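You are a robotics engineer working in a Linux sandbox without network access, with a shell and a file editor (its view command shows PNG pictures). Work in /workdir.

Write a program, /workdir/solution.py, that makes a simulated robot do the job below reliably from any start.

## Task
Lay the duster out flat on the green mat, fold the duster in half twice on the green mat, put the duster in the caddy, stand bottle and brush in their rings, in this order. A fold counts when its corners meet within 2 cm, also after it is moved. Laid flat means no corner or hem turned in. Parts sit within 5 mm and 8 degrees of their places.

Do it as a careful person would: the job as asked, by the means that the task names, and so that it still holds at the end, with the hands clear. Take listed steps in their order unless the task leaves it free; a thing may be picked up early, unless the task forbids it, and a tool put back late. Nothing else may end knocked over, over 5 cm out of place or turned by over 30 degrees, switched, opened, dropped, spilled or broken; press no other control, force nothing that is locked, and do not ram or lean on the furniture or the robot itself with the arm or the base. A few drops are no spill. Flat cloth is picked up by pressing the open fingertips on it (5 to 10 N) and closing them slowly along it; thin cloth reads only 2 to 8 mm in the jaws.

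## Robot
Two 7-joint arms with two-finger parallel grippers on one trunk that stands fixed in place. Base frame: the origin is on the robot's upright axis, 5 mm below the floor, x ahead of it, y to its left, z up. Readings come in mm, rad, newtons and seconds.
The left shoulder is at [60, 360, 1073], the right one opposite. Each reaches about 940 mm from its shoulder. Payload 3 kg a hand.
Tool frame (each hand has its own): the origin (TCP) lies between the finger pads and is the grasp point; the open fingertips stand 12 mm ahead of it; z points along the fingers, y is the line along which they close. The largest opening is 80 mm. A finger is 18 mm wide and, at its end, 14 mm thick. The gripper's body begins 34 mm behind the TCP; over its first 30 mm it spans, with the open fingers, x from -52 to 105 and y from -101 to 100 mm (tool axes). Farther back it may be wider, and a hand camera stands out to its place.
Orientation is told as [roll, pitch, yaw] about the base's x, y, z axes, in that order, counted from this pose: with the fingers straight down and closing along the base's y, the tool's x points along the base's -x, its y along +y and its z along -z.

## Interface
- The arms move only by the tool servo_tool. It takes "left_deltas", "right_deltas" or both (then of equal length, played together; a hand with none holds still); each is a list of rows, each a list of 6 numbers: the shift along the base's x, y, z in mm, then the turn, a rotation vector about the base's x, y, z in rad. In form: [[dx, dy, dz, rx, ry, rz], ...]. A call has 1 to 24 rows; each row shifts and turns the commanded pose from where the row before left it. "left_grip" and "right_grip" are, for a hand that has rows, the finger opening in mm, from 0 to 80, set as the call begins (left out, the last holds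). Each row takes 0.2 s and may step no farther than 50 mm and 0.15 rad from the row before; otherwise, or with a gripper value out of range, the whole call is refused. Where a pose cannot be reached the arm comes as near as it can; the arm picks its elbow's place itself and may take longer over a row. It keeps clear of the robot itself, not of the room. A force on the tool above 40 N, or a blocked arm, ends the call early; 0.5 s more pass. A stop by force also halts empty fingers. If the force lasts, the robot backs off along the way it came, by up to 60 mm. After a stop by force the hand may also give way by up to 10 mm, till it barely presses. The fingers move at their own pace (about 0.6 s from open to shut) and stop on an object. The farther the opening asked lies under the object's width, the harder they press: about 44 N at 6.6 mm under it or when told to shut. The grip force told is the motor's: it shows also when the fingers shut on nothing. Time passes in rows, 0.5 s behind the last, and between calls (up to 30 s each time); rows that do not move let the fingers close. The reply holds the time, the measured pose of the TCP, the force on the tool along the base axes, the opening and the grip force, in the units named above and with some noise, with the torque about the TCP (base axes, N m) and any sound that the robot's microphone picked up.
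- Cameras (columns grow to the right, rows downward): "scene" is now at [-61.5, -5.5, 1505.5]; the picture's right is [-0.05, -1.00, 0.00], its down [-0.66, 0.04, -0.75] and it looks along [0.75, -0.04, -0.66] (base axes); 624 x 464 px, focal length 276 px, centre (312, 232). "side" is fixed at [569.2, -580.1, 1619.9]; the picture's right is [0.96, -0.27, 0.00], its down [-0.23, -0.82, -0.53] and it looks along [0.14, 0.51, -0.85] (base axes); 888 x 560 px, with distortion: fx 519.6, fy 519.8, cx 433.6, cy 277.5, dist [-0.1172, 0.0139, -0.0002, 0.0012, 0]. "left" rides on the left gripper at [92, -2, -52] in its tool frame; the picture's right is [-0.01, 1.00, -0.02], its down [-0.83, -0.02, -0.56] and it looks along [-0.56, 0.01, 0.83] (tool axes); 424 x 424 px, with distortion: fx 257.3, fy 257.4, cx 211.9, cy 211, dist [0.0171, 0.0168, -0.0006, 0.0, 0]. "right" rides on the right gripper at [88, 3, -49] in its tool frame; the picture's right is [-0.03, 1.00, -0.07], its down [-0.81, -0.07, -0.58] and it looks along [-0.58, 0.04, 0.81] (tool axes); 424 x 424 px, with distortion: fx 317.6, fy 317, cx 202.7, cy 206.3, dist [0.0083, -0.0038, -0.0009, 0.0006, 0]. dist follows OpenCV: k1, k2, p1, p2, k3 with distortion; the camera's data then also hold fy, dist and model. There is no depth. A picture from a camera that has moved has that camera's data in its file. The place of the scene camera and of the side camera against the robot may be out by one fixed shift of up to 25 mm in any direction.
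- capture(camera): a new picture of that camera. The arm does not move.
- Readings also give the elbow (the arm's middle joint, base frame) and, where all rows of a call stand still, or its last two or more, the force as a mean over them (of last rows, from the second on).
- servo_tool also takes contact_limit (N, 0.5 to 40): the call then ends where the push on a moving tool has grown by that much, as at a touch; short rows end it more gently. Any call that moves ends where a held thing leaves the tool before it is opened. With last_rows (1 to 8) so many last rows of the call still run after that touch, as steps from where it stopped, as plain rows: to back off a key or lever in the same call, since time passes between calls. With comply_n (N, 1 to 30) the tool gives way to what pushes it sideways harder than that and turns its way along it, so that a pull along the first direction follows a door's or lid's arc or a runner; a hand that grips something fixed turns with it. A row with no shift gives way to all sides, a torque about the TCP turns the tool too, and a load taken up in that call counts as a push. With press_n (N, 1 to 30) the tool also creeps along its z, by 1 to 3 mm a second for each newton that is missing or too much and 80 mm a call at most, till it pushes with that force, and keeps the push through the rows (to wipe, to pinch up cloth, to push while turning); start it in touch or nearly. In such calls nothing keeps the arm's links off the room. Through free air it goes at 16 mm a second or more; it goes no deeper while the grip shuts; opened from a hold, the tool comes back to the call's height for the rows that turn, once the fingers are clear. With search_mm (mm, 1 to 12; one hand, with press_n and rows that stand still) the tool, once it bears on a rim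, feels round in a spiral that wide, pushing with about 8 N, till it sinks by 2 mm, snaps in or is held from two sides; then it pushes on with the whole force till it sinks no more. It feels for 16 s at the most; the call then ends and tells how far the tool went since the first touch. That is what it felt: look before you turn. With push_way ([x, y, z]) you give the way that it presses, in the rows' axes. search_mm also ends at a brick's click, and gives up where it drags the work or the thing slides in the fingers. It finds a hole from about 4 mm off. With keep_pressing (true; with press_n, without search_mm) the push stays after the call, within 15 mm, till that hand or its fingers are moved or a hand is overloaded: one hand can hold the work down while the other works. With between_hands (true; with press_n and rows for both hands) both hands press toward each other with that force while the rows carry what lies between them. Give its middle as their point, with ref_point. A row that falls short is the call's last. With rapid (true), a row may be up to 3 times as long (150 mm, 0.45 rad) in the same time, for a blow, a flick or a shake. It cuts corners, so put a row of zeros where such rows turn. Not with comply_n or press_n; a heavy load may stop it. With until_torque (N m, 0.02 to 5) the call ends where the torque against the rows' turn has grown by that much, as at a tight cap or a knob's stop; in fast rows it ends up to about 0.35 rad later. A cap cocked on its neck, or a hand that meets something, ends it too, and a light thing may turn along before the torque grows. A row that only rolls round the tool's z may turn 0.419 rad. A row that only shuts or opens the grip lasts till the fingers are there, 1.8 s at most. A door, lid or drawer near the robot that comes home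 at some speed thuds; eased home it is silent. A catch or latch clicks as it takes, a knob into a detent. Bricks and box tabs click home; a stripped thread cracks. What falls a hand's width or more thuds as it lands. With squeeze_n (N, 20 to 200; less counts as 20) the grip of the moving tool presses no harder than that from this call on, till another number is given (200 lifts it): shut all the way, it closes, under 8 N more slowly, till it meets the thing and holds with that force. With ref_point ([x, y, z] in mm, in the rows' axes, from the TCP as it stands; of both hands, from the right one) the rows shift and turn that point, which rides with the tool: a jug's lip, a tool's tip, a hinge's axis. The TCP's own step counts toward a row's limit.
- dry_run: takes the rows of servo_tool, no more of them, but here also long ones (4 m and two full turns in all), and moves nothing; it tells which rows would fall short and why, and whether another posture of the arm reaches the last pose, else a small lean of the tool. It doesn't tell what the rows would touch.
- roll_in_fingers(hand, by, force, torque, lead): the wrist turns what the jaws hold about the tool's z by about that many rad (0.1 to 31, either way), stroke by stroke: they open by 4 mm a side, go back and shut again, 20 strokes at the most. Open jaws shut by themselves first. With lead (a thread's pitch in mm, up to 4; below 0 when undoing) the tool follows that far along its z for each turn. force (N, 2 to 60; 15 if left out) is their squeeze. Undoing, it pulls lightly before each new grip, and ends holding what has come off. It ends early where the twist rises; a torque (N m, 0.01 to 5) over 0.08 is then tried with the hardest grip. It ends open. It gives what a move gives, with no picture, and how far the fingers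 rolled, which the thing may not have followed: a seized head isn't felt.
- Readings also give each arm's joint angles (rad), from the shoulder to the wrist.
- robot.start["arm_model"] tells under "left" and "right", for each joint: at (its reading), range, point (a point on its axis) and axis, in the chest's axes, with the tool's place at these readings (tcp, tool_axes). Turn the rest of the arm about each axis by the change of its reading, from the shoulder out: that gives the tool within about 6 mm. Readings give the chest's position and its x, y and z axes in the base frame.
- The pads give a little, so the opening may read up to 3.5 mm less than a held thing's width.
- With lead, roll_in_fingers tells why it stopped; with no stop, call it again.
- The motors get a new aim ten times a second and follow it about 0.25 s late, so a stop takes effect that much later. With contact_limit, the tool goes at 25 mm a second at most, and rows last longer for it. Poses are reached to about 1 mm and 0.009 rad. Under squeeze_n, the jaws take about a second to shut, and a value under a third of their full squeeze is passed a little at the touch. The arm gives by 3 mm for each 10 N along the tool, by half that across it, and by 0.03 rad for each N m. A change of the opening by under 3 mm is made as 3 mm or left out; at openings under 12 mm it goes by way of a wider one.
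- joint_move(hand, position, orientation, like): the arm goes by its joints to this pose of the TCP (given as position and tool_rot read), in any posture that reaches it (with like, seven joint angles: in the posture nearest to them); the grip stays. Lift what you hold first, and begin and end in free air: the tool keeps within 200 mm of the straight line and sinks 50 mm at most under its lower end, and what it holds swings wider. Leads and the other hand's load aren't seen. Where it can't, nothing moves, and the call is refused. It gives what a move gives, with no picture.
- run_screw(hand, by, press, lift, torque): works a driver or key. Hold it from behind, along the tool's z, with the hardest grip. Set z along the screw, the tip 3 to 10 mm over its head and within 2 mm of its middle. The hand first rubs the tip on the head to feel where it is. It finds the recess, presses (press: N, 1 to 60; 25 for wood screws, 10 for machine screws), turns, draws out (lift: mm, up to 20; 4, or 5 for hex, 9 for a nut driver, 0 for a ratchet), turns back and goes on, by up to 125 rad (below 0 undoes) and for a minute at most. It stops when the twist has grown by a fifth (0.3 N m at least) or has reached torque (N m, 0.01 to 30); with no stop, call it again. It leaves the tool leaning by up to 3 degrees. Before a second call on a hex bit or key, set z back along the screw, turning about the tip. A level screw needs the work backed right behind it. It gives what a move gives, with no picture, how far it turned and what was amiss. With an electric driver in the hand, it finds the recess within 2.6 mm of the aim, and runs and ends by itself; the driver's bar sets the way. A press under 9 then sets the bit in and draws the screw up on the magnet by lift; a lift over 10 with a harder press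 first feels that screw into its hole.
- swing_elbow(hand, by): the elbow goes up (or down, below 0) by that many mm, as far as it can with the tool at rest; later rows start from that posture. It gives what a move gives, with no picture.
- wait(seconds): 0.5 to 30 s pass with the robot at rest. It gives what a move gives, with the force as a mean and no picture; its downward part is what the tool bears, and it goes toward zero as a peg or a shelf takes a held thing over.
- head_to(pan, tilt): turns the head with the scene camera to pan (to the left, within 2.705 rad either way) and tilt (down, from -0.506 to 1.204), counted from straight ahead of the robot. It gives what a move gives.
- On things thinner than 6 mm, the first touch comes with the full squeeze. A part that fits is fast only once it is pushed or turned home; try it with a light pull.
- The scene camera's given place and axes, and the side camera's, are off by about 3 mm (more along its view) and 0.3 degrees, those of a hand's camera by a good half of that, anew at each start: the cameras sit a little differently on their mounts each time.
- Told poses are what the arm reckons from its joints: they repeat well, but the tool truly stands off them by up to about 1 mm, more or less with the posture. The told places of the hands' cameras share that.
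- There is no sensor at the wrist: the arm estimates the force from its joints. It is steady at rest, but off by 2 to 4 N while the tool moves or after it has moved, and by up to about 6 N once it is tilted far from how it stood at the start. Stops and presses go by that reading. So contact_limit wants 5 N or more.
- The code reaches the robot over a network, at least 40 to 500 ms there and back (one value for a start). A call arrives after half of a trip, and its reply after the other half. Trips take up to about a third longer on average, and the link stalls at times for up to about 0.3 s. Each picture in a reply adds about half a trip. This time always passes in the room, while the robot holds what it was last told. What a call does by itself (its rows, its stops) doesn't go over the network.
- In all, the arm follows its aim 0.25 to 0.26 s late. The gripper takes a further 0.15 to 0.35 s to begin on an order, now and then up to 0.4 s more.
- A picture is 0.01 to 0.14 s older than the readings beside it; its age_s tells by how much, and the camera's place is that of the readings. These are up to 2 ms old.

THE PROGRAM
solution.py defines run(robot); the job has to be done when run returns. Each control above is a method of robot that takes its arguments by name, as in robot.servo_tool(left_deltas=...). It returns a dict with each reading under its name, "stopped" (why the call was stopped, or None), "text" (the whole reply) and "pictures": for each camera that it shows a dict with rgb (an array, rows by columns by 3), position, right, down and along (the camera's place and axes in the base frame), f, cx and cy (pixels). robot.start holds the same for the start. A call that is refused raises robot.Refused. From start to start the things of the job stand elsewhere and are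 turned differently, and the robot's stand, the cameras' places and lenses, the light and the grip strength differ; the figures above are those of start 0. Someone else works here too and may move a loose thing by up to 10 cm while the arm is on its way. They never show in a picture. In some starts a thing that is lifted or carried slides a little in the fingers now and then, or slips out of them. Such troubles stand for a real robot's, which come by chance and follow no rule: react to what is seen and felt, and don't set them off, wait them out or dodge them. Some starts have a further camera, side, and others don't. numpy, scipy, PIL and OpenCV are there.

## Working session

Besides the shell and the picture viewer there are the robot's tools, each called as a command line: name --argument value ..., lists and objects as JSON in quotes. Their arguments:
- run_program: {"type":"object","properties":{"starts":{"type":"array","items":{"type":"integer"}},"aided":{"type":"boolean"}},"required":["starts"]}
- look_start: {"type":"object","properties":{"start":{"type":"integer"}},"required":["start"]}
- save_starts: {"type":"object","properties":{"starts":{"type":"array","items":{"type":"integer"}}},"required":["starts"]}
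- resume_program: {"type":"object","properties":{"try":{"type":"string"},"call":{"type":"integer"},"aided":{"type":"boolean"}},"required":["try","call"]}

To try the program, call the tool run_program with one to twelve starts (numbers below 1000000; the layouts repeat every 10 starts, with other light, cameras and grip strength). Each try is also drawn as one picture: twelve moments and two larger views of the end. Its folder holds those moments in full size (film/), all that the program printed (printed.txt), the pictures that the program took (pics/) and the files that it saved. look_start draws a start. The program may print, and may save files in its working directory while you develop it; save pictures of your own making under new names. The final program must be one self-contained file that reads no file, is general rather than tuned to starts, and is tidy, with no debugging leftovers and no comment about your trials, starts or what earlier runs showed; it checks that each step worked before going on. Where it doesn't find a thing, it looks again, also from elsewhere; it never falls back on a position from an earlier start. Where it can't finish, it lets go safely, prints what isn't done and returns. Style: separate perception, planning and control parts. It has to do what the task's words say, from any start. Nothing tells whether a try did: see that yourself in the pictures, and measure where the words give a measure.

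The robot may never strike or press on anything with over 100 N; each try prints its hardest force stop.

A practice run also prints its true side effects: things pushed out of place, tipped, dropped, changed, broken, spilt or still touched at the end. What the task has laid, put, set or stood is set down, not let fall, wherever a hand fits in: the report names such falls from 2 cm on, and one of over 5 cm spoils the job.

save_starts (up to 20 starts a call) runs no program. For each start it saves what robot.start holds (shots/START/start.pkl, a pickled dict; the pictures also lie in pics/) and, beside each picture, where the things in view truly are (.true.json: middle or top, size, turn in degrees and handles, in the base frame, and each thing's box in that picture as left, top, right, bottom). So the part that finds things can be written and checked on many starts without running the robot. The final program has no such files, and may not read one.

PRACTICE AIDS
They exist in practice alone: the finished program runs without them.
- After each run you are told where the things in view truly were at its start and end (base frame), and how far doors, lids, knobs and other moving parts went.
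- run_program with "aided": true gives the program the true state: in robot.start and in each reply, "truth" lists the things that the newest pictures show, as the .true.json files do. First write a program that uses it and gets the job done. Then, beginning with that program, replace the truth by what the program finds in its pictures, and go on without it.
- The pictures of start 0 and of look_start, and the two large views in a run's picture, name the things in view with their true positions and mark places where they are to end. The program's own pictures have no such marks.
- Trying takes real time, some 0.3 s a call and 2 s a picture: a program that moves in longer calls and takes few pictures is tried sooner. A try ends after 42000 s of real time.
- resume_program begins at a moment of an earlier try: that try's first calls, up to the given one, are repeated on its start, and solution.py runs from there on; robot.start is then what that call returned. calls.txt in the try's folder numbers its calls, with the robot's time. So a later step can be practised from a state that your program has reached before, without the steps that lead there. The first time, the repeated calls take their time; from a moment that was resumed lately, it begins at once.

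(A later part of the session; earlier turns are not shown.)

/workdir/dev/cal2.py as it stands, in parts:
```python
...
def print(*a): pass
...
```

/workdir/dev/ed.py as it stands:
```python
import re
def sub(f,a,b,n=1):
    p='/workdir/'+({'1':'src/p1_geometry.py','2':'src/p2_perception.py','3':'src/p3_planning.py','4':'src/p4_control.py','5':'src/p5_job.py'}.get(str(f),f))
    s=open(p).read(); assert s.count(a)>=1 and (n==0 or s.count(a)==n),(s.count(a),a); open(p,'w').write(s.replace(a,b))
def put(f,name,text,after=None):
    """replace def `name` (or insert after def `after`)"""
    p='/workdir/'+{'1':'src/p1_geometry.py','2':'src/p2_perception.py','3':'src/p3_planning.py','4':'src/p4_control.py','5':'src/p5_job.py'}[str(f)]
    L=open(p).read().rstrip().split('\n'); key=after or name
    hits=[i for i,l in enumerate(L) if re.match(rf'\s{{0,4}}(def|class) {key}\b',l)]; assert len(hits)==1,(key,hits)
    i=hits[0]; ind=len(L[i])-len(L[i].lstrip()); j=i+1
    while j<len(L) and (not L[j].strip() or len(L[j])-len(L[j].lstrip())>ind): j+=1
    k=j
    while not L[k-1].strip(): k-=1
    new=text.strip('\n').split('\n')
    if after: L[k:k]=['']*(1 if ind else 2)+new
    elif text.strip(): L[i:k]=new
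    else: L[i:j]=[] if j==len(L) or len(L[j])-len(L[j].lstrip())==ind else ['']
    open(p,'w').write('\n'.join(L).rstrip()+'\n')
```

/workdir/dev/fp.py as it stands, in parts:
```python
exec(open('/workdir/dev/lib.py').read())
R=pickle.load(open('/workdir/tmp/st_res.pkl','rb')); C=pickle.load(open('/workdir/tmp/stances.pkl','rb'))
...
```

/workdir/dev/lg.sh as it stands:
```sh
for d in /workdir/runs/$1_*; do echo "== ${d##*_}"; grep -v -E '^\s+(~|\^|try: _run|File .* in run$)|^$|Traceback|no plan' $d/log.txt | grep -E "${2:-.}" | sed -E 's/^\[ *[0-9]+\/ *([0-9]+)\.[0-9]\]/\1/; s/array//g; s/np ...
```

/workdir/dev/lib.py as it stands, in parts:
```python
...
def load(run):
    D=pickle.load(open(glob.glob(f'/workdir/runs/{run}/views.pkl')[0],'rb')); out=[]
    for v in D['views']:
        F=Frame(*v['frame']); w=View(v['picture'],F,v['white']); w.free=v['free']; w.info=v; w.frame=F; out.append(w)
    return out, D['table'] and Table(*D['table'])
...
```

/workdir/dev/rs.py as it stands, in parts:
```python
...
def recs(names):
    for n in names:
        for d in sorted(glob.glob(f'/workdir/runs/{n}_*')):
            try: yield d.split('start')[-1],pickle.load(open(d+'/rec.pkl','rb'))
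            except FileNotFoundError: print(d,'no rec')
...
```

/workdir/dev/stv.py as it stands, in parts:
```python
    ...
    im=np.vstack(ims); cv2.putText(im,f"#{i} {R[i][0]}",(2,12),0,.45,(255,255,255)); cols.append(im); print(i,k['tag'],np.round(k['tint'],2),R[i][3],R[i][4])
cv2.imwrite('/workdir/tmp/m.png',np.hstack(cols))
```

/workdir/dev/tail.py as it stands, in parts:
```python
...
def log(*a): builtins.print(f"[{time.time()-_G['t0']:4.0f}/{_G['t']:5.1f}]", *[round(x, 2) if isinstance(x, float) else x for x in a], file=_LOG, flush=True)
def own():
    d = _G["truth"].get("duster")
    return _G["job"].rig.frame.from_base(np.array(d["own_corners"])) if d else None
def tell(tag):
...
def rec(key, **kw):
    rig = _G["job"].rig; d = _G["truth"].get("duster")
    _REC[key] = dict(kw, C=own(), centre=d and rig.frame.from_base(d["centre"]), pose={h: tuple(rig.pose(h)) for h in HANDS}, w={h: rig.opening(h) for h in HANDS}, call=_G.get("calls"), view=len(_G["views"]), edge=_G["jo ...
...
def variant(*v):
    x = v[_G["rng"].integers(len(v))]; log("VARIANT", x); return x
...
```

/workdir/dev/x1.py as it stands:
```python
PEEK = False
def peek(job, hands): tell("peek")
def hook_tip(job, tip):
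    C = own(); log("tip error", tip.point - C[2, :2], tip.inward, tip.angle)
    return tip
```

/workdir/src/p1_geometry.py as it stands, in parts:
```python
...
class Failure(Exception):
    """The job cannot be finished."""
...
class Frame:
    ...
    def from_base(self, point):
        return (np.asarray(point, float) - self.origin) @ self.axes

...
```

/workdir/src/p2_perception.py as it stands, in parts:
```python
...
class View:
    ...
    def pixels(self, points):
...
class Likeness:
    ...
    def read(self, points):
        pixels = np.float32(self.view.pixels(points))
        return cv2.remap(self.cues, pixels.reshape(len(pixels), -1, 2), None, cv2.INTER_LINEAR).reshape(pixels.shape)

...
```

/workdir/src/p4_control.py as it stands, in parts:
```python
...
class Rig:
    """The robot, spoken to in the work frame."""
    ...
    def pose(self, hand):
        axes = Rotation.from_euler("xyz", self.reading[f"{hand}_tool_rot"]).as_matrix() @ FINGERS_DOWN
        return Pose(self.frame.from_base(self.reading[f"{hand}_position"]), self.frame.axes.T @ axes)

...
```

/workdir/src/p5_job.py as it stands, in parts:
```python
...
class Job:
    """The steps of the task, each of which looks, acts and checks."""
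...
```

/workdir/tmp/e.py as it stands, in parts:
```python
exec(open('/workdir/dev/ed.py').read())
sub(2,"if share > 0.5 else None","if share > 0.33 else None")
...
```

```bash
cd /workdir; python dev/rs.py 044; sh dev/lg.sh 044 'head sees|JOB DONE|DROPPED|RECOVERED|FAIL|SETBACK|STOP|aside|held' 120 | sed -E 's/TRUE JOB DONE.*STK/DONE/; s/stopped in row/r/; s/; the commanded.*//' | cut -c1-110 | awk '{k=$0; sub(/^[0-9]+ /,"",k); if(k!=p) print; p=k}'
```

```text
fold1
90 r z29 d1.9 s+0.4 hem-25 miss -12,+7 l22 t-x 38 gap +14,+1,+7 | l z28 d1.5 s+0.0 hem-22 miss -14,-5 l14 t-x 30 gap -1,+6,+7
91 r z27 d1.7 s-0.2 hem-27 miss -8,+14 l16 t-x 30 gap +9,+0,+7 | l z28 d1.9 s+0.0 hem-24 miss -7,+0 l12 t-x 24 gap -1,+2,+5
92 r z28 d1.9 s-0.2 hem-29 miss -5,+6 l12 t-x 20 gap +1,-2,+24 | l z28 d1.5 s+0.0 hem-23 miss -5,-2 l16 t-x 29 gap +6,-9,+11
93 r z30 d1.9 s+0.2 hem-25 miss -14,-5 l15 t-x 26 gap +0,-3,+7 | l z46 d1.3 s-0.2 hem-22 miss -8,-3 l17 t-x 44 gap -3,-3,+7
94 r z28 d1.9 s-0.2 hem-25 miss +7,+3 l8 t-x 21 gap +7,+5,+13 | l z29 d1.3 s-0.0 hem-23 miss -0,-2 l13 t-x 25 gap +7,-1,+9
95 r z28 d1.9 s+0.4 hem-28 miss -16,+0 l21 t-x 35 gap +14,+4,+3 | l z28 d1.3 s+0.0 hem-23 miss -8,-14 l13 t-x 28 gap +7,-0,+8
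96 r z29 d1.9 s+0.4 hem-27 miss -5,+3 l15 t-x 25 gap +12,-4,+16 | l z27 d1.5 s+0.0 hem-22 miss -1,-0 l11 t-x 29 gap +5,-1,+10
97 r z28 d1.9 s+0.4 hem-24 miss -6,+10 l12 t-x 22 gap -4,+309,+6 | l z28 d1.7 s+0.0 hem-23 miss -1,-0 l-23 t-x 29 gap +12,+306,+0
98 r z27 d1.9 s-0.2 hem-24 miss +2,+7 l11 t-x 24 gap -2,-4,+15 | l z28 d1.7 s-0.0 hem-23 miss -8,-1 l15 t-x 30 gap +3,-4,+9
99 r z29 d1.9 s-0.2 hem-22 miss -6,+16 l17 t-x 24 gap +6,+4,+27 | l z28 d1.3 s+0.0 hem-24 miss -17,-0 l23 t-x 38 gap +12,-3,+8
mean [ 5.8 31.  12.5  4.6 29.3  7.4] sd [ 6.3 92.7  7.6  4.9 92.4  2.9]
fold2
90 r z43 d1.9 s-0.2 w4.6 err+1 yaw-0.01 miss +12,+0 held +21,+51,-12 +10,+57,-13 t-x +28,+51 | +0,+15 +9,+2 -8,+7 =18/19
91 r z42 d1.5 s-0.2 w4.9 err-2 yaw-0.02 miss +9,-8 held +20,+51,+3 +12,+57,-1 t-x +41,+50 | -0,+9 +12,-4 -2,-2 =18/19
92 r z43 d1.9 s-0.2 w4.8 err-0 yaw-0.02 miss -5,-4 held +12,+60,+1 +0,+52,+17 t-x +24,+62 | +6,+3 +5,+8 +5,+2 =10/20
93 r z43 d1.9 s-0.2 w5.0 err-3 yaw-0.04 miss -3,-7 held +34,+49,-10 +18,+60,+7 t-x +39,+53 | +3,+1 +7,-0 -0,+5 =9/16
94 r z43 d1.9 s-0.2 w5.1 err-0 yaw-0.04 miss +7,-11 held +21,+56,-6 -10,+53,+8 t-x +31,+61 | -3,+7 +4,+8 -6,+0 =13/19
95 r z43 d1.9 s-0.4 w5.0 err-0 yaw-0.04 miss +3,-12 held +18,+56,-9 -16,+49,+6 t-x +25,+58 | -2,+15 +2,+12 -5,+5 =15/19
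96 r z42 d1.9 s-0.2 w5.4 err-0 yaw-0.01 miss -1,-7 held +22,+53,+1 +10,+48,+9 t-x +34,+56 | +4,+13 +12,+4 +1,+0 =14/19
97 r z43 d1.7 s-0.2 w5.0 err-3 yaw-0.02 miss +2,-9 held +17,+59,-1 +26,+56,-38 t-x +26,+59 | +21,-16 +3,-8 +4,-11 =27/27
98 r z42 d1.7 s-0.2 w5.4 err-0 yaw+0.01 miss -9,+8 held +9,+60,+4 -15,+54,+15 t-x +24,+62 | +5,-3 +2,+5 -1,+1 =8/20
99 r z42 d1.9 s-0.2 w5.0 err-3 yaw-0.00 miss +0,-6 held +21,+62,-0 +7,+49,+17 t-x +30,+63 | -1,+7 +4,+3 -1,-8 =15/25
mean [ 3.3  5.2  5.9  2.8 -1.4 -0.1] sd [6.7 8.9 3.7 5.7 3.9 5.5]
stow
90 l z44 d1.3 s-0.0 w8.5 edge +0,+16 +7,+6 -11,+10 =19/25 | bay -4,+10 +3,-1 -18,+1 =21/25 off +2,+4 +0.00
91 l z44 d1.3 s-0.0 w9.3 edge +1,+10 +9,+0 -7,+3 =16/22 | bay -4,+6 +3,-7 -15,-5 =18/24 off -2,-1 +0.04
92 l z44 d1.3 s-0.0 w9.3 edge +8,+5 +7,+10 +2,+9 =12/28 | bay +8,-0 +2,+7 -1,+2 =9/19 off -5,+1 +0.03
93 r z43 d1.3 s+0.2 w9.6 edge +4,+3 +7,+5 -4,+12 =13/25 | bay -0,-4 -0,-9 -12,-6 =13/22 off -1,+7 -0.03
94 l z42 d1.3 s-0.0 w9.0 edge -1,+8 +3,+12 -7,+7 =12/27 | bay +2,+6 +6,+1 -8,-7 =16/22 off +3,+4 +0.01
95 l z42 d1.3 s-0.0 w9.7 edge -1,+14 +3,+15 -6,+11 =15/27 | bay -4,+10 -7,+3 -17,-3 =18/26 off +5,+0 +0.00
96 l z42 d1.3 s+0.0 w10.0 edge +7,+13 +12,+5 +0,+4 =15/21 | bay +4,+6 +10,-5 -3,-8 =16/21 off +1,-3 +0.04
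97 l z43 d1.3 s+0.0 w9.0 edge +20,-14 -0,-5 +4,-11 =24/27 | bay +19,-15 -3,-10 +10,-11 =24/29 off +3,+5 +0.01
98 l z43 d1.3 s+0.0 w10.2 edge +6,+1 +2,+9 -3,+8 =11/28 | bay +4,-9 -1,-1 -10,-4 =16/24 off -4,-2 -0.03
99 l z44 d1.3 s-0.0 w10.3 edge +3,+14 +7,+11 +1,+1 =14/36 | bay +0,-1 +4,-7 -5,-15 =16/27 off -3,-6 -0.07
mean [ 2.5  0.9  1.7 -2.9 -7.9 -5.6] sd [6.6 7.9 4.4 5.3 8.1 4.8]
change [-0.8 -4.3 -4.2 -5.7 -6.5 -5.5] sd [2.9 2.7 3.4 3.2 5.7 3.4]
== start90
414 head sees (([-0.2,-0.2]),-0.0)
564 TRUE JOB DONE [[-151,228,12],[-155,238,6],[-137,238,24],[-158,240,20]] open 0.25 top 40 01:13/11 02:20/17 
581 DROPPED bottle [9.9 424.2]
655 RECOVERED bottle [-1.2 0.6] 0
671 DROPPED brush [32.8 247.4]
698 aside right 82.0 2.14 [0. -0.1 -1. ] [1. -0. -0.1] [-19.8 -22. 82.1]
727 held [-0.8 0.4 -41.6] 3
809 RECOVERED brush [-1.6 1.1] 0
825 DROPPED bottle [9.1 425.6]
898 RECOVERED bottle [-0.2 0.5] 0
917 DROPPED brush [-31.4 303.3]
934 aside left 82.0 1.78 [0.3 0.7 -0.6] [0.9 0. -0.3] [-21.3 498.6 82.6]
948 held [5.1 2.2 -38.1] 3
1022 RECOVERED brush [-1.6 1.1] 0
== start91
624 head sees (([-1.1,-0.1]),0.0)
793 TRUE JOB DONE [[-21,193,13],[-27,197,6],[-15,207,24],[-32,202,20]] open 0.24 top 42 01:10/8 02:19/15 03:16
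811 DROPPED bottle [156.7 384.4]
833 RECOVERED bottle [0.6 -0.9] 0
854 DROPPED brush [37.8 329.9]
879 aside left 82.0 2.25 [0.1 0.4 -0.9] [0.5 0. -0.9] [-20.2 479.1 83.8]
900 held [0.2 2.4 -33.6] 1
983 RECOVERED brush [-1.2 0. ] 0
1004 DROPPED bottle [54. 383.3]
1028 aside left 132.0 -0.22 [0.3 0.2 -0.9] [-1. -0. -0.1] [-18.9 491.9 132.8]
1059 held [-1.5 -12.4 -63.7] 1
1150 RECOVERED bottle [0. 1.2] 0
1171 DROPPED brush [34.4 334.6]
1206 aside left 82.0 1.26 [-0.2 -0.1 -1. ] [1. 0. -0.1] [-91.8 459.1 82.1]
1230 held [1.6 5.7 -34.9] 9
1314 RECOVERED brush [-1.4 -1. ] 0
== start92
327 head sees (([-0.1,-0.1]),0.0)
470 TRUE JOB DONE [[-164,248,14],[-156,247,7],[-155,245,26],[-158,240,21]] open 0.25 top 51 01:11/8 02:15/9 03
486 DROPPED bottle [44.2 368. ]
519 aside left 132.0 1.29 [0.3 -0.2 -0.9] [1. -0. -0.1] [-20.2 502. 132.1]
540 held [-0.6 -4.2 -62.5] 1
616 RECOVERED bottle [1.1 -0.8] 0
635 DROPPED brush [-49.7 386.7]
656 aside left 82.0 1.86 [-0. 0.1 -1. ] [1. -0. -0.1] [-21.4 501.4 82.1]
673 held [-1.8 1.2 -38.9] 2
751 RECOVERED brush [0.8 -0.2] 0
767 DROPPED bottle [-29.1 347.8]
786 aside left 82.0 1.1 [0.1 0.3 -1. ] [1. 0. -0.1] [-21.3 498.5 82.1]
821 held [-1.6 -0.9 -12.6] 2
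901 RECOVERED bottle [1. 0.2] 0
919 DROPPED brush [-6.4 239.4]
937 aside left 38.0 0.88 [0.5 0.1 -0.9] [-0.4 0.3 -0.9] [-30.3 103.5 22.7]
965 STOP servo_tool r 12 (left hand): the held thing left the tool
965 SETBACK a move was cut short (r 12 (left hand): the held thing le
1086 FAILURE the brush was not found
== start93
338 head sees (([-0.7,0.2]),-0.0)
508 TRUE JOB DONE [[-74,181,14],[-72,177,7],[-64,188,25],[-75,186,22]] open 0.25 top 48 01:8/4 02:16/12 03:9/5
532 DROPPED bottle [25.7 444.5]
652 FAILURE the bottle was not found
== start94
374 head sees (([0.1,-0.3]),0.0)
528 TRUE JOB DONE [[-94,175,14],[-95,181,7],[-91,191,26],[-100,178,22]] open 0.26 top 44 01:9/6 02:20/16 03:10
552 DROPPED bottle [-25.4 392.9]
595 aside left 132.0 2.22 [0. -0.1 -1. ] [1. -0. -0.1] [-20.6 498.1 132.1]
616 held [-0.1 2.1 -64.5] 1
704 RECOVERED bottle [0.6 -1.3] 0
722 DROPPED brush [23. 260.4]
742 aside left 38.0 1.33 [0.5 0.3 -0.8] [0.2 -0. -1. ] [-100.2 502. 23. ]
771 held [6. -1.8 -0.4] 93
813 aside left 14.0 1.83 [-0.1 0. -1. ] [-0.1 0. -1. ] [-123.3 506.2 23. ]
844 STOP servo_tool r 6 (left hand): the held thing left the tool
844 SETBACK a move was cut short (r 6 (left hand): the held thing lef
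871 aside left 38.0 1.99 [0.1 -0. -1. ] [0.2 -0. -1. ] [-100.1 502.3 23. ]
902 held [9.9 -1.7 1.6] 86
936 aside left 38.0 2.05 [0.1 -0. -1. ] [0.2 -0. -1. ] [-100.2 502. 23. ]
969 held [9.9 -1.4 1.6] 85
1002 aside left 82.0 1.45 [-0.1 0. -1. ] [0.1 -0. -1. ] [-56.2 493. 28. ]
1025 held [-34.1 8.6 -0.4] 89
1052 aside left 38.0 2.01 [0.1 -0. -1. ] [0.2 -0. -1. ] [-99.9 522.9 23. ]
1079 held [12.5 -1.9 1.6] 86
1112 aside left 14.0 1.67 [-0.1 0. -1. ] [0.1 -0. -1. ] [-122.5 529.4 23. ]
1134 held [31.2 -9.8 4.6] 88
1164 aside left 38.0 1.88 [0.1 -0. -1. ] [0.2 0. -1. ] [-100.1 522.5 23. ]
1194 held [11.6 -1.5 4.6] 87
1227 aside left 38.0 1.66 [-0.1 0. -1. ] [0.1 0. -1. ] [-99.5 522.7 23. ]
1248 STOP servo_tool r 5 (left hand): the held thing left the tool
1248 SETBACK a move was cut short (r 5 (left hand): the held thing lef
1270 aside left 14.0 2.08 [-0.2 0. -1. ] [-0.1 -0. -1. ] [-123.1 527.2 23. ]
1301 held [33.6 -6.4 1.6] 85
1334 aside left 82.0 1.81 [-0.1 0. -1. ] [-0.1 -0. -1. ] [-56.5 533.4 23. ]
1364 held [-35.4 9.3 1.6] 89
1396 aside left 38.0 2.02 [0.1 -0. -1. ] [0.2 -0. -1. ] [-100. 542.5 23. ]
1424 STOP servo_tool r 5 (left hand): the held thing left the tool
1424 SETBACK a move was cut short (r 5 (left hand): the held thing lef
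1428 FAILURE the brush could not be got into its ring
== start95
566 head sees (([0.1,-0.2]),-0.0)
710 TRUE JOB DONE [[-66,203,11],[-72,212,6],[-55,218,25],[-65,210,20]] open 0.24 top 40 01:12/11 02:23/18 03:1
733 DROPPED bottle [51.5 397.1]
763 aside left 132.0 2.22 [0. -0.1 -1. ] [1. 0. -0.1] [-21.1 478.3 132.1]
782 held [4.1 10.1 -66.3] 8
866 RECOVERED bottle [1.4 0.2] 0
885 DROPPED brush [-24.8 396.5]
911 SETBACK the brush is not where it was seen
1395 FAILURE the brush could not be got into its ring
== start96
535 head sees (([-0.1,-0.1]),0.0)
684 TRUE JOB DONE [[-138,240,13],[-134,246,6],[-131,254,25],[-144,251,21]] open 0.27 top 48 01:10/7 02:20/16 0
703 DROPPED bottle [-2.7 382.9]
834 FAILURE the bottle was not found
== start97
419 head sees (([-0.1,-0.1]),-0.0)
579 TRUE JOB DONE [[-155,225,14],[-135,212,13],[-146,223,7],[-133,222,33]] open 0.25 top 36 01:24/24 02:12/9 0
596 DROPPED bottle [-3.1 385. ]
629 aside left 132.0 2.3 [0. -0.1 -1. ] [1. -0. -0.1] [-19.8 498. 132.1]
650 held [-0.7 -1.7 -61.1] 1
737 RECOVERED bottle [-0.9 0.6] 0
756 DROPPED brush [-57.8 405.4]
776 aside left 38.0 -0.03 [0.2 -0.2 -1. ] [0.9 0. -0.3] [-17.2 511. 41.8]
801 held [-1.3 -4.9 3.2] 1
874 RECOVERED brush [-0.5 0.3] 0
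892 DROPPED bottle [-39.6 343.4]
1020 FAILURE the bottle was not found
== start98
346 head sees (([0.2,-0.7]),-0.0)
493 TRUE JOB DONE [[-85,237,15],[-81,227,6],[-70,231,27],[-80,228,21]] open 0.25 top 48 01:14/10 02:20/16 03:1
510 DROPPED bottle [60.8 419.6]
581 RECOVERED bottle [-2.1 1. ] 0
599 DROPPED brush [76.8 223.4]
629 SETBACK no hand has a clear way
1031 FAILURE the brush could not be got into its ring
== start99
361 head sees (([-7. ,0.9]),0.0)
547 TRUE JOB DONE [[-126,247,21],[-126,246,7],[-118,259,29],[-128,254,28]] open 0.26 top 49 01:14/1 02:17/15 0
572 DROPPED bottle [36.1 352.2]
647 aside left 34.0 1.94 [-0.1 -0. -1. ] [-0.1 0. -1. ] [-54.5 667.1 26.5]
686 held [36. 14. 1.7] 88
727 aside left 82.0 1.67 [-0.1 -0. -1. ] [1. 0. -0.1] [-89.3 638.1 82.1]
757 held [-0.6 -1.1 -10.9] 2
849 RECOVERED bottle [0.8 0.4] 0
873 DROPPED brush [96. 253.3]
945 aside left 82.0 0.76 [0.5 -0.3 -0.8] [-0.7 -0. -0.7] [-21.4 119.9 83.5]
978 held [-1.4 4. -38.3] 7
1075 RECOVERED brush [0.3 -1. ] 0
1100 DROPPED bottle [42.4 385.2]
1121 aside left 132.0 0.62 [0.3 0.1 -0.9] [1. 0. -0.1] [-21.4 526.8 132.5]
1157 held [1.7 -6.4 -58.5] 2
1256 RECOVERED bottle [-0.2 0.3] 0
1280 DROPPED brush [106.4 254.4]
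1421 aside right 82.0 0.95 [-0.2 -0. -1. ] [1. 0. -0.1] [-95.6 -55.8 82.5]
1460 held [2.1 -1.4 -37.3] 6
1564 RECOVERED brush [-0.7 -1.2] 0
```

```bash
cd /workdir && for r in 036 037 038 039 040 041 042 044; do echo -n "$r: "; ls -d runs/${r}_* | wc -l | tr '\n' ' '; f=$(ls -d runs/${r}_* | head -1)/solution.py; grep -E "^FIRST_ARC" $f | cut -c48-; grep -E "^SECOND_ARC" $f | cut -c48-; grep -E "aside = np|self.lay_hem" $f | sed 's/^ *//' | tr '\n' ';'; echo; done
```

```text
036: 10  (-195, 132, 1.3), (-130, 118, 1.5), (-64, 58, 1.55), (-25, 28, 1.9))
), (-190, 130, 1.5), (-130, 122, 1.6), (-82, 80, 1.7), (-28, 42, 1.9))
aside = np.abs(outline[:, 1] - y);aside = np.mean(misses, axis=0)[1] - 5;self.lay_hem(plans, [(1.3 * miss[0], aside) for miss in misses], SHEET);self.lay_hem([plan], [np.zeros(2) if corner is None else (corner - expected) * (1.7, 1.0)], STRIP);
037: 10  (-195, 132, 1.3), (-128, 118, 1.5), (-62, 58, 1.55), (-21, 28, 1.9))
), (-190, 130, 1.5), (-121, 122, 1.6), (-71, 80, 1.7), (-20, 42, 1.9))
aside = np.abs(outline[:, 1] - y);aside = np.mean(misses, axis=0)[1] - 6;self.lay_hem(plans, [(1.3 * miss[0], aside) for miss in misses], SHEET, -1);self.lay_hem([plan], [np.zeros(2) if corner is None else (corner - expected) * (1.15, 1.0)], STRIP, -3);
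038: 3  (-195, 132, 1.3), (-128, 118, 1.5), (-62, 58, 1.55), (-18, 28, 1.9))
), (-190, 130, 1.5), (-121, 122, 1.6), (-70, 80, 1.7), (-18, 42, 1.9))
aside = np.abs(outline[:, 1] - y);aside = np.mean(misses, axis=0)[1] - 7;self.lay_hem(plans, [(1.3 * miss[0], aside) for miss in misses], SHEET, -1);self.lay_hem([plan], [np.zeros(2) if corner is None else (corner - expected) * (1.15, 1.0)], STRIP, -3);
039: 4  (-195, 132, 1.3), (-128, 118, 1.5), (-62, 58, 1.55), (-18, 28, 1.9))
), (-190, 130, 1.5), (-121, 122, 1.6), (-70, 80, 1.7), (-18, 42, 1.9))
aside = np.abs(outline[:, 1] - y);aside = np.mean(misses, axis=0)[1] - 7;self.lay_hem(plans, [(1.3 * miss[0], aside) for miss in misses], SHEET, -1);self.lay_hem([plan], [np.zeros(2) if corner is None else (corner - expected) * (1.15, 1.0)], STRIP, -3);
040: 1 
041: 2  (-195, 132, 1.3), (-128, 118, 1.5), (-62, 58, 1.55), (-18, 28, 1.9))
), (-190, 130, 1.5), (-121, 122, 1.6), (-70, 80, 1.7), (-18, 42, 1.9))
aside = np.abs(outline[:, 1] - y);aside = np.mean(misses, axis=0)[1] - 7;self.lay_hem(plans, [(1.3 * miss[0], aside) for miss in misses], SHEET, -1);self.lay_hem([plan], [np.zeros(2) if corner is None else (corner - expected) * (1.15, 1.0)], STRIP, -3);
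042: 10  (-195, 132, 1.3), (-128, 118, 1.5), (-62, 58, 1.55), (-18, 28, 1.9))
), (-190, 130, 1.5), (-121, 122, 1.6), (-70, 80, 1.7), (-18, 42, 1.9))
aside = np.abs(outline[:, 1] - y);aside = np.mean(misses, axis=0)[1] - 7;self.lay_hem(plans, [(1.3 * miss[0], aside) for miss in misses], SHEET, -1);self.lay_hem([plan], [miss * (1.15, 1.0)], STRIP, -3);
044: 10  (-195, 132, 1.3), (-128, 118, 1.5), (-62, 58, 1.55), (-20, 28, 1.9))
), (-190, 130, 1.5), (-121, 122, 1.6), (-70, 80, 1.7), (-18, 42, 1.9))
aside = np.abs(outline[:, 1] - y);aside = np.mean(misses, axis=0)[1] - 2;self.lay_hem(plans, [(1.3 * miss[0], aside) for miss in misses], SHEET, -1);self.lay_hem([plan], [miss * (1.15, 1.0)], STRIP, -3);
```

```bash
cd /workdir && cat > dev/reg1.py <<'E'
import sys; sys.argv=['x']+sys.argv[1:]; __name__='x'; exec(open('/workdir/dev/rs.py').read())
R=list(recs(sys.argv[1:])); rows=[]
for s,r in R:
    if 'fold1' not in r or abs(r['fold1']['C'][0,1]-r['fold1']['C'][1,1])>100: continue
    for k,(h,n,f) in enumerate((('right',0,1),('left',3,2))):
        p,A=r['release1']['pose'][h]; C=r['fold1']['C']; C0=r['miss1']['C']; p0=r['miss1']['pose'][h][0]; nn=A[:,1]*np.sign(A[0,1])
        dip=np.arctan2(np.hypot(*nn[:2]),nn[2]); skew=np.arcsin(np.cross([0,0,1],nn)@A[:,2]/np.hypot(*nn[:2])); m=r['miss1']['misses'][k]
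        rows.append([int(s),k,dip,skew,p[2],r['miss1']['hems'][k],m[0],p0[0]+62+m[0]-C0[f,0],C[f,0]-C0[f,0],*(C0[n]-p0),C[n,0]-p[0],C[n,0]-C[f,0],C[n,2]-C[f,2],C0[f,0]-p[0]])
D=np.array(rows); print('start hand dip skew z hem miss seeerr farmove held(xyz) t-x gap gapz far-tcp')
for d in D[np.lexsort((D[:,6],D[:,3].round(1),D[:,1]))]: print(*[f'{x:.1f}' if i in(2,3) else f'{x:.0f}' for i,x in enumerate(d)])
np.save('/workdir/tmp/f1.npy',D)
E
python dev/reg1.py 042 044
```

```text
start hand dip skew z hem miss seeerr farmove held(xyz) t-x gap gapz far-tcp
89 0 1.9 -0.2 28 -24 -11 6 7 -5 -24 18 23 -1 23 16
86 0 1.9 -0.2 28 -29 -11 2 0 -4 -28 18 26 7 7 19
88 0 1.9 -0.2 28 -27 -10 4 5 -3 -24 21 27 4 6 17
91 0 1.7 -0.2 27 -27 -8 5 0 -0 -22 16 30 9 7 21
99 0 1.9 -0.2 29 -22 -6 10 5 -6 -23 17 24 6 27 12
92 0 1.9 -0.2 28 -29 -5 6 3 -5 -28 12 20 1 24 16
81 0 1.9 -0.2 28 -29 -2 4 2 -1 -19 14 25 8 7 15
82 0 1.9 -0.2 28 -24 -0 6 7 -3 -26 6 21 1 21 12
98 0 1.9 -0.2 27 -24 2 5 12 -7 -28 10 24 -2 15 14
84 0 1.9 -0.2 28 -23 3 4 14 0 -25 2 17 -9 20 13
94 0 1.9 -0.2 28 -25 7 8 5 -4 -26 8 21 7 13 10
93 0 1.9 0.2 30 -25 -14 -2 3 -3 -28 16 26 0 7 22
83 0 1.9 0.2 29 -25 -9 1 7 -3 -30 14 25 0 8 17
95 0 1.9 0.4 28 -28 -16 4 6 1 -22 22 35 14 3 15
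90 0 1.9 0.4 29 -25 -12 5 11 -5 -20 20 38 14 7 12
85 0 1.9 0.4 28 -28 -5 5 15 -1 -27 14 24 -0 6 9
96 0 1.9 0.4 29 -27 -5 3 1 -0 -23 15 25 12 16 12
80 0 1.9 0.4 28 -27 -4 1 16 -5 -24 10 16 -13 21 12
87 0 1.9 0.4 28 -25 0 4 9 -4 -26 7 21 4 10 8
93 1 1.3 -0.2 46 -22 -8 4 -1 -3 24 16 44 -3 7 48
83 1 1.3 -0.2 45 -24 -6 5 -1 -0 20 19 45 3 9 42
99 1 1.3 0.0 28 -24 -17 4 -4 -7 24 21 38 12 8 30
90 1 1.5 0.0 28 -22 -14 -1 0 -3 29 15 30 -1 7 32
89 1 1.3 -0.0 27 -22 -12 7 -6 -3 24 19 26 8 5 24
86 1 1.5 0.0 29 -26 -10 0 2 3 18 18 42 13 9 27
98 1 1.7 -0.0 28 -23 -8 1 3 3 25 15 30 3 9 24
85 1 1.3 0.0 28 -25 -8 -1 -7 -0 15 14 26 3 7 30
95 1 1.3 0.0 28 -23 -8 2 -9 -1 23 12 28 7 8 30
91 1 1.9 0.0 28 -24 -7 -1 2 1 29 13 24 -1 5 23
80 1 1.5 0.0 28 -23 -6 1 1 4 21 11 30 4 11 25
92 1 1.5 0.0 28 -23 -5 5 1 3 23 15 29 6 11 22
82 1 1.5 0.0 28 -23 -3 3 4 0 27 9 29 3 11 21
87 1 1.7 0.0 28 -22 -2 -1 1 2 28 7 24 0 10 23
96 1 1.5 0.0 27 -22 -1 4 2 2 30 11 29 5 10 22
94 1 1.3 -0.0 29 -23 -0 3 -8 -0 26 13 25 7 9 26
88 1 1.7 0.0 27 -22 1 1 3 2 24 8 27 5 7 19
84 1 1.3 0.0 28 -22 1 4 0 1 31 10 25 2 9 22
81 1 1.9 -0.0 28 -23 4 2 5 2 28 7 20 -0 6 15
```

```bash
cd /workdir && cat > dev/cv.py <<'E'
exec(open('/workdir/dev/lib.py').read())
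# crops around a true corner in the view recorded with a rec key: run:key:corner[:offset]
ims=[]
for a in sys.argv[1:]:
    run,key,n,*o=a.split(':'); V,T=load(run); R=pickle.load(open(f'/workdir/runs/{run}/rec.pkl','rb'))[key]; v=V[R['view']-1+int(o[0] if o else 0)]
    C=v.frame.from_base(np.array(v.info['truth']['duster']['own_corners'])); px=v.pixels(C); c=np.int32(px[int(n)]).clip(60,364)
    im=cv2.resize(v.picture['rgb'][c[1]-60:c[1]+60,c[0]-60:c[0]+60,::-1],(300,300),interpolation=cv2.INTER_CUBIC)
    for i,q in enumerate(px): q=np.int32((q-c+60.5)*2.5); cv2.circle(im,tuple(q.tolist()),2,(255,0,0),-1); cv2.putText(im,str(i),tuple((q+4).tolist()),0,.4,(255,0,0))
    cv2.putText(im,a[9:],(2,12),0,.45,(0,255,255)); ims.append(im)
ims+=[np.zeros_like(ims[0])]*(-len(ims)%4)
cv2.imwrite('/workdir/tmp/m.png',np.vstack([np.hstack(ims[i:i+4]) for i in range(0,len(ims),4)]))
E
python dev/cv.py 044_start99:fold1:0 044_start92:fold1:0 042_start80:fold1:0 044_start90:fold1:0 044_start99:miss1:1:-1 042_start80:miss1:1:-1 044_start97:fold1:1 044_start97:fold2:1
```

```text
(no output)
```

View /workdir/tmp/m.png

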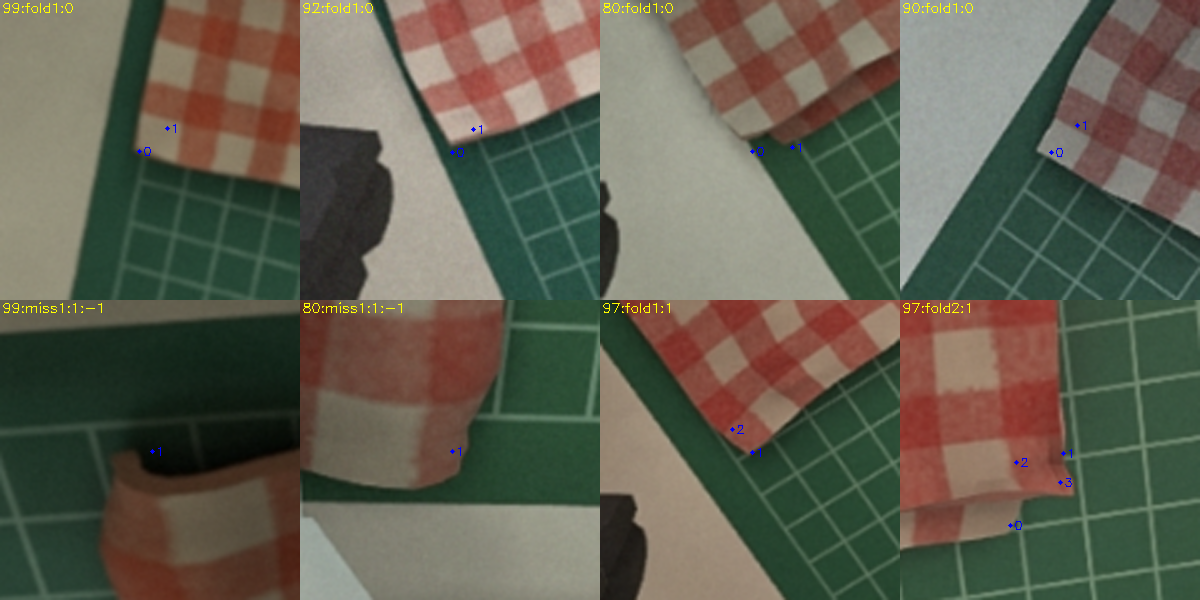

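```bash
cd /workdir && for s in 044_start99 044_start92 042_start80 044_start90 042_start84 042_start86; do echo == $s; grep -E 'TRUE v|hems|tug|corner |pluck' runs/$s/log.txt | sed -E 's/^\[ *[0-9]+\/ *([0-9]+)\.[0-9]\] */\1 /; s/, /,/g; s/ +/ /g' | awk '{a[NR]=$0} /corner right/{n=NR} END{for(i=n-8;i<=n;i++) print substr(a[i],1,130)}'; python - <<E
import pickle,numpy as np
r=pickle.load(open('runs/$s/rec.pkl','rb'))
for k in('scoop1','miss1','fold1'): print(k,r[k]['C'].round().astype(int).tolist())
E
done
```

```text
== 044_start99
110 TRUE v5 [[-134,-207,3],[173,-185,3],[147,126,18],[-155,106,5]] open 1.0 top 18
110 tug sheet
140 TRUE v6 [[-147,-196,3],[149,-187,3],[144,127,17],[-160,114,5]] open 0.98 top 17
143 TRUE v7 [[-147,-196,3],[149,-187,3],[144,127,17],[-160,114,5]] open 0.98 top 17
167 TRUE v8 [[-229,-183,-7],[75,-190,3],[82,125,17],[-225,127,2]] open 1.0 top 17
167 hems [-16. -21.] [0.5 0.9]
191 TRUE v9 [[-230,-184,-10],[73,-185,3],[72,130,17],[-234,124,-5]] open 0.98 top 17
191 hems [-23.9 -22. ] [-2. -1.]
217 corner right [ -14. -192.5] [ -20.2 -176.4]
scoop1 [[-216, -179, 40], [73, -185, 3], [72, 130, 17], [-217, 117, 51]]
miss1 [[-83, -187, 75], [-31, -182, 3], [-35, 131, 17], [-82, 122, 79]]
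fold1 [[-19, -177, 30], [-26, -181, 3], [-39, 134, 13], [-27, 131, 21]]
== 044_start92
104 TRUE v5 [[-155,-201,3],[114,-230,3],[120,84,9],[-188,75,4]] open 0.97 top 20
104 tug right [-157. -206.] [-181. -211.] 0.0
121 TRUE v6 [[-179,-205,3],[91,-247,3],[117,66,9],[-191,76,4]] open 0.96 top 17
121 tug sheet
154 TRUE v7 [[-169,-197,3],[127,-203,3],[151,108,9],[-160,113,5]] open 0.97 top 13
162 TRUE v8 [[-169,-197,3],[127,-203,3],[151,108,9],[-160,113,5]] open 0.97 top 13
183 TRUE v9 [[-230,-188,-12],[72,-193,3],[83,121,9],[-230,119,0]] open 0.98 top 11
183 hems [-23.2 -29. ] [ 1.3 -0.9]
205 corner right [ -12.5 -195. ] [ -17.6 -189.4]
scoop1 [[-216, -186, 40], [72, -193, 3], [83, 121, 9], [-209, 112, 51]]
miss1 [[-79, -191, 70], [-23, -187, 3], [-22, 125, 9], [-71, 115, 73]]
fold1 [[-19, -190, 27], [-20, -188, 3], [-21, 126, 7], [-16, 117, 18]]
== 042_start80
85 TRUE v4 [[-159,-204,2],[150,-178,2],[108,131,4],[-153,105,4]] open 0.93 top 27
85 tug right [-148. 100.] [-185. 98.] 0.0
98 TRUE v5 [[-158,-206,2],[149,-177,2],[118,137,9],[-187,102,4]] open 0.99 top 11
98 tug sheet
135 TRUE v6 [[-160,-201,2],[147,-188,2],[136,124,8],[-163,113,4]] open 0.98 top 18
138 TRUE v7 [[-160,-201,2],[147,-188,2],[136,124,8],[-163,113,4]] open 0.98 top 18
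162 TRUE v8 [[-232,-188,-6],[78,-197,2],[85,119,9],[-225,117,3]] open 0.99 top 11
162 hems [-22.9 -27. ] [-5. 1.3]
187 corner right [ -13. -195.] [ -17.4 -195.2]
scoop1 [[-213, -184, 40], [78, -197, 2], [85, 119, 9], [-205, 110, 48]]
miss1 [[-79, -190, 68], [-18, -191, 2], [-20, 122, 9], [-71, 116, 69]]
fold1 [[-15, -197, 23], [-2, -191, 2], [-19, 123, 8], [-15, 109, 19]]
== 044_start90
174 TRUE v9 [[-194,-188,2],[120,-192,2],[132,119,4],[-180,117,4]] open 0.97 top 8
174 tug sheet
201 TRUE v10 [[-177,-190,2],[127,-186,2],[135,119,4],[-165,121,4]] open 0.95 top 6
201 tug right [-157. 109.] [-175. 110.] 0.0
215 TRUE v11 [[-177,-191,2],[128,-184,2],[127,129,4],[-184,119,4]] open 0.98 top 6
218 TRUE v12 [[-177,-191,2],[128,-184,2],[127,129,4],[-184,119,4]] open 0.98 top 6
239 TRUE v13 [[-234,-180,-26],[67,-189,2],[75,123,4],[-232,121,-12]] open 0.95 top 8
239 hems [-22. -25.] [0.6 4.6]
264 corner right [ -12.5 -195. ] [ -24.2 -188.1]
scoop1 [[-220, -180, 48], [67, -189, 2], [75, 123, 4], [-211, 119, 48]]
miss1 [[-79, -188, 78], [-28, -188, 2], [-24, 118, 4], [-77, 126, 72]]
fold1 [[-3, -186, 10], [-17, -186, 2], [-24, 118, 4], [-26, 124, 12]]
== 042_start84
160 TRUE v8 [[-169,-194,3],[137,-184,3],[130,127,6],[-162,120,4]] open 0.96 top 21
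160 tug right [-157. 98.] [-171. 99.] 0.0
176 TRUE v9 [[-172,-192,3],[135,-183,3],[134,126,6],[-176,121,4]] open 0.98 top 12
176 tug sheet
210 TRUE v10 [[-165,-194,3],[141,-191,3],[136,123,6],[-157,118,4]] open 0.95 top 20
214 TRUE v11 [[-165,-194,3],[141,-191,3],[136,123,6],[-157,118,4]] open 0.95 top 20
237 TRUE v12 [[-224,-196,-10],[81,-196,3],[87,117,6],[-226,115,1]] open 0.99 top 12
237 hems [-22. -23.] [ 0.7 -0.8]
262 corner right [ -12. -205.4] [ -8.6 -184.3]
scoop1 [[-203, -195, 41], [81, -196, 3], [87, 117, 6], [-205, 109, 46]]
miss1 [[-74, -202, 59], [-13, -184, 3], [-15, 127, 6], [-74, 115, 68]]
fold1 [[-8, -188, 23], [1, -180, 3], [-15, 133, 6], [-13, 124, 15]]
== 042_start86
204 TRUE v9 [[-181,-195,2],[131,-188,2],[129,126,4],[-184,118,4]] open 0.98 top 6
204 tug sheet
236 TRUE v10 [[-169,-194,2],[136,-187,2],[129,126,4],[-163,119,4]] open 0.95 top 18
236 tug right [-152. -178.] [-175. -181.] 0.0
254 TRUE v11 [[-191,-195,2],[123,-200,2],[135,113,4],[-170,118,4]] open 0.98 top 8
258 TRUE v12 [[-191,-195,2],[123,-200,2],[135,113,4],[-170,118,4]] open 0.98 top 8
282 TRUE v13 [[-234,-195,-16],[74,-194,2],[80,120,4],[-231,118,-10]] open 0.98 top 6
282 hems [-25.5 -29. ] [-3. -8.8]
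310 corner right [ -13.5 -195. ] [ -24.2 -191.5]
scoop1 [[-219, -186, 48], [74, -194, 2], [80, 120, 4], [-209, 107, 52]]
miss1 [[-78, -194, 76], [-25, -191, 2], [-22, 121, 4], [-71, 114, 76]]
fold1 [[-18, -203, 10], [-25, -191, 2], [-20, 119, 4], [-7, 105, 12]]
```

```bash
cd /workdir && python - <<'E'
exec(open('/workdir/dev/ed.py').read())
sub(5,"aside = np.mean(misses, axis=0)[1] - 2","aside = np.mean(misses, axis=0)[1] - 6")
sub(3,"(-62, 58, 1.55), (-20, 28, 1.9))","(-62, 58, 1.55), (-19, 28, 1.9))")
sub(3,"(-70, 80, 1.7), (-18, 42, 1.9))","(-68, 80, 1.7), (-15, 42, 1.9))")
sub(5,"[miss * (1.15, 1.0)]","[miss * (1.15, 1.0) + (0, 3)]")
E
cat > dev/x7.py <<'E'
# watch the far corners through the first arc
_move = Rig.move
def _watch(self, paths, **o):
    if o.get("step") == 18 and len(paths) == 2:
        step = variant(18, 6)
        for k in range(5):
            _move(self, {h: [p[k]] for h, p in paths.items()}, step=step); self.robot.capture(camera="scene"); C = own(); far = C[np.argsort(C[:, 2])[:2]]; far = far[np.argsort(far[:, 1])]
            log("ARC", k, round(self.pose("right").point[0]), far[:, [0, 2]].round().tolist())
    else: _move(self, paths, **o)
Rig.move = _watch
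def _stop(self): raise Failure("enough")
Job.fold_twice = _stop
E
python dev/build.py dev/x1.py dev/x7.py
```

```text
1912 lines
```

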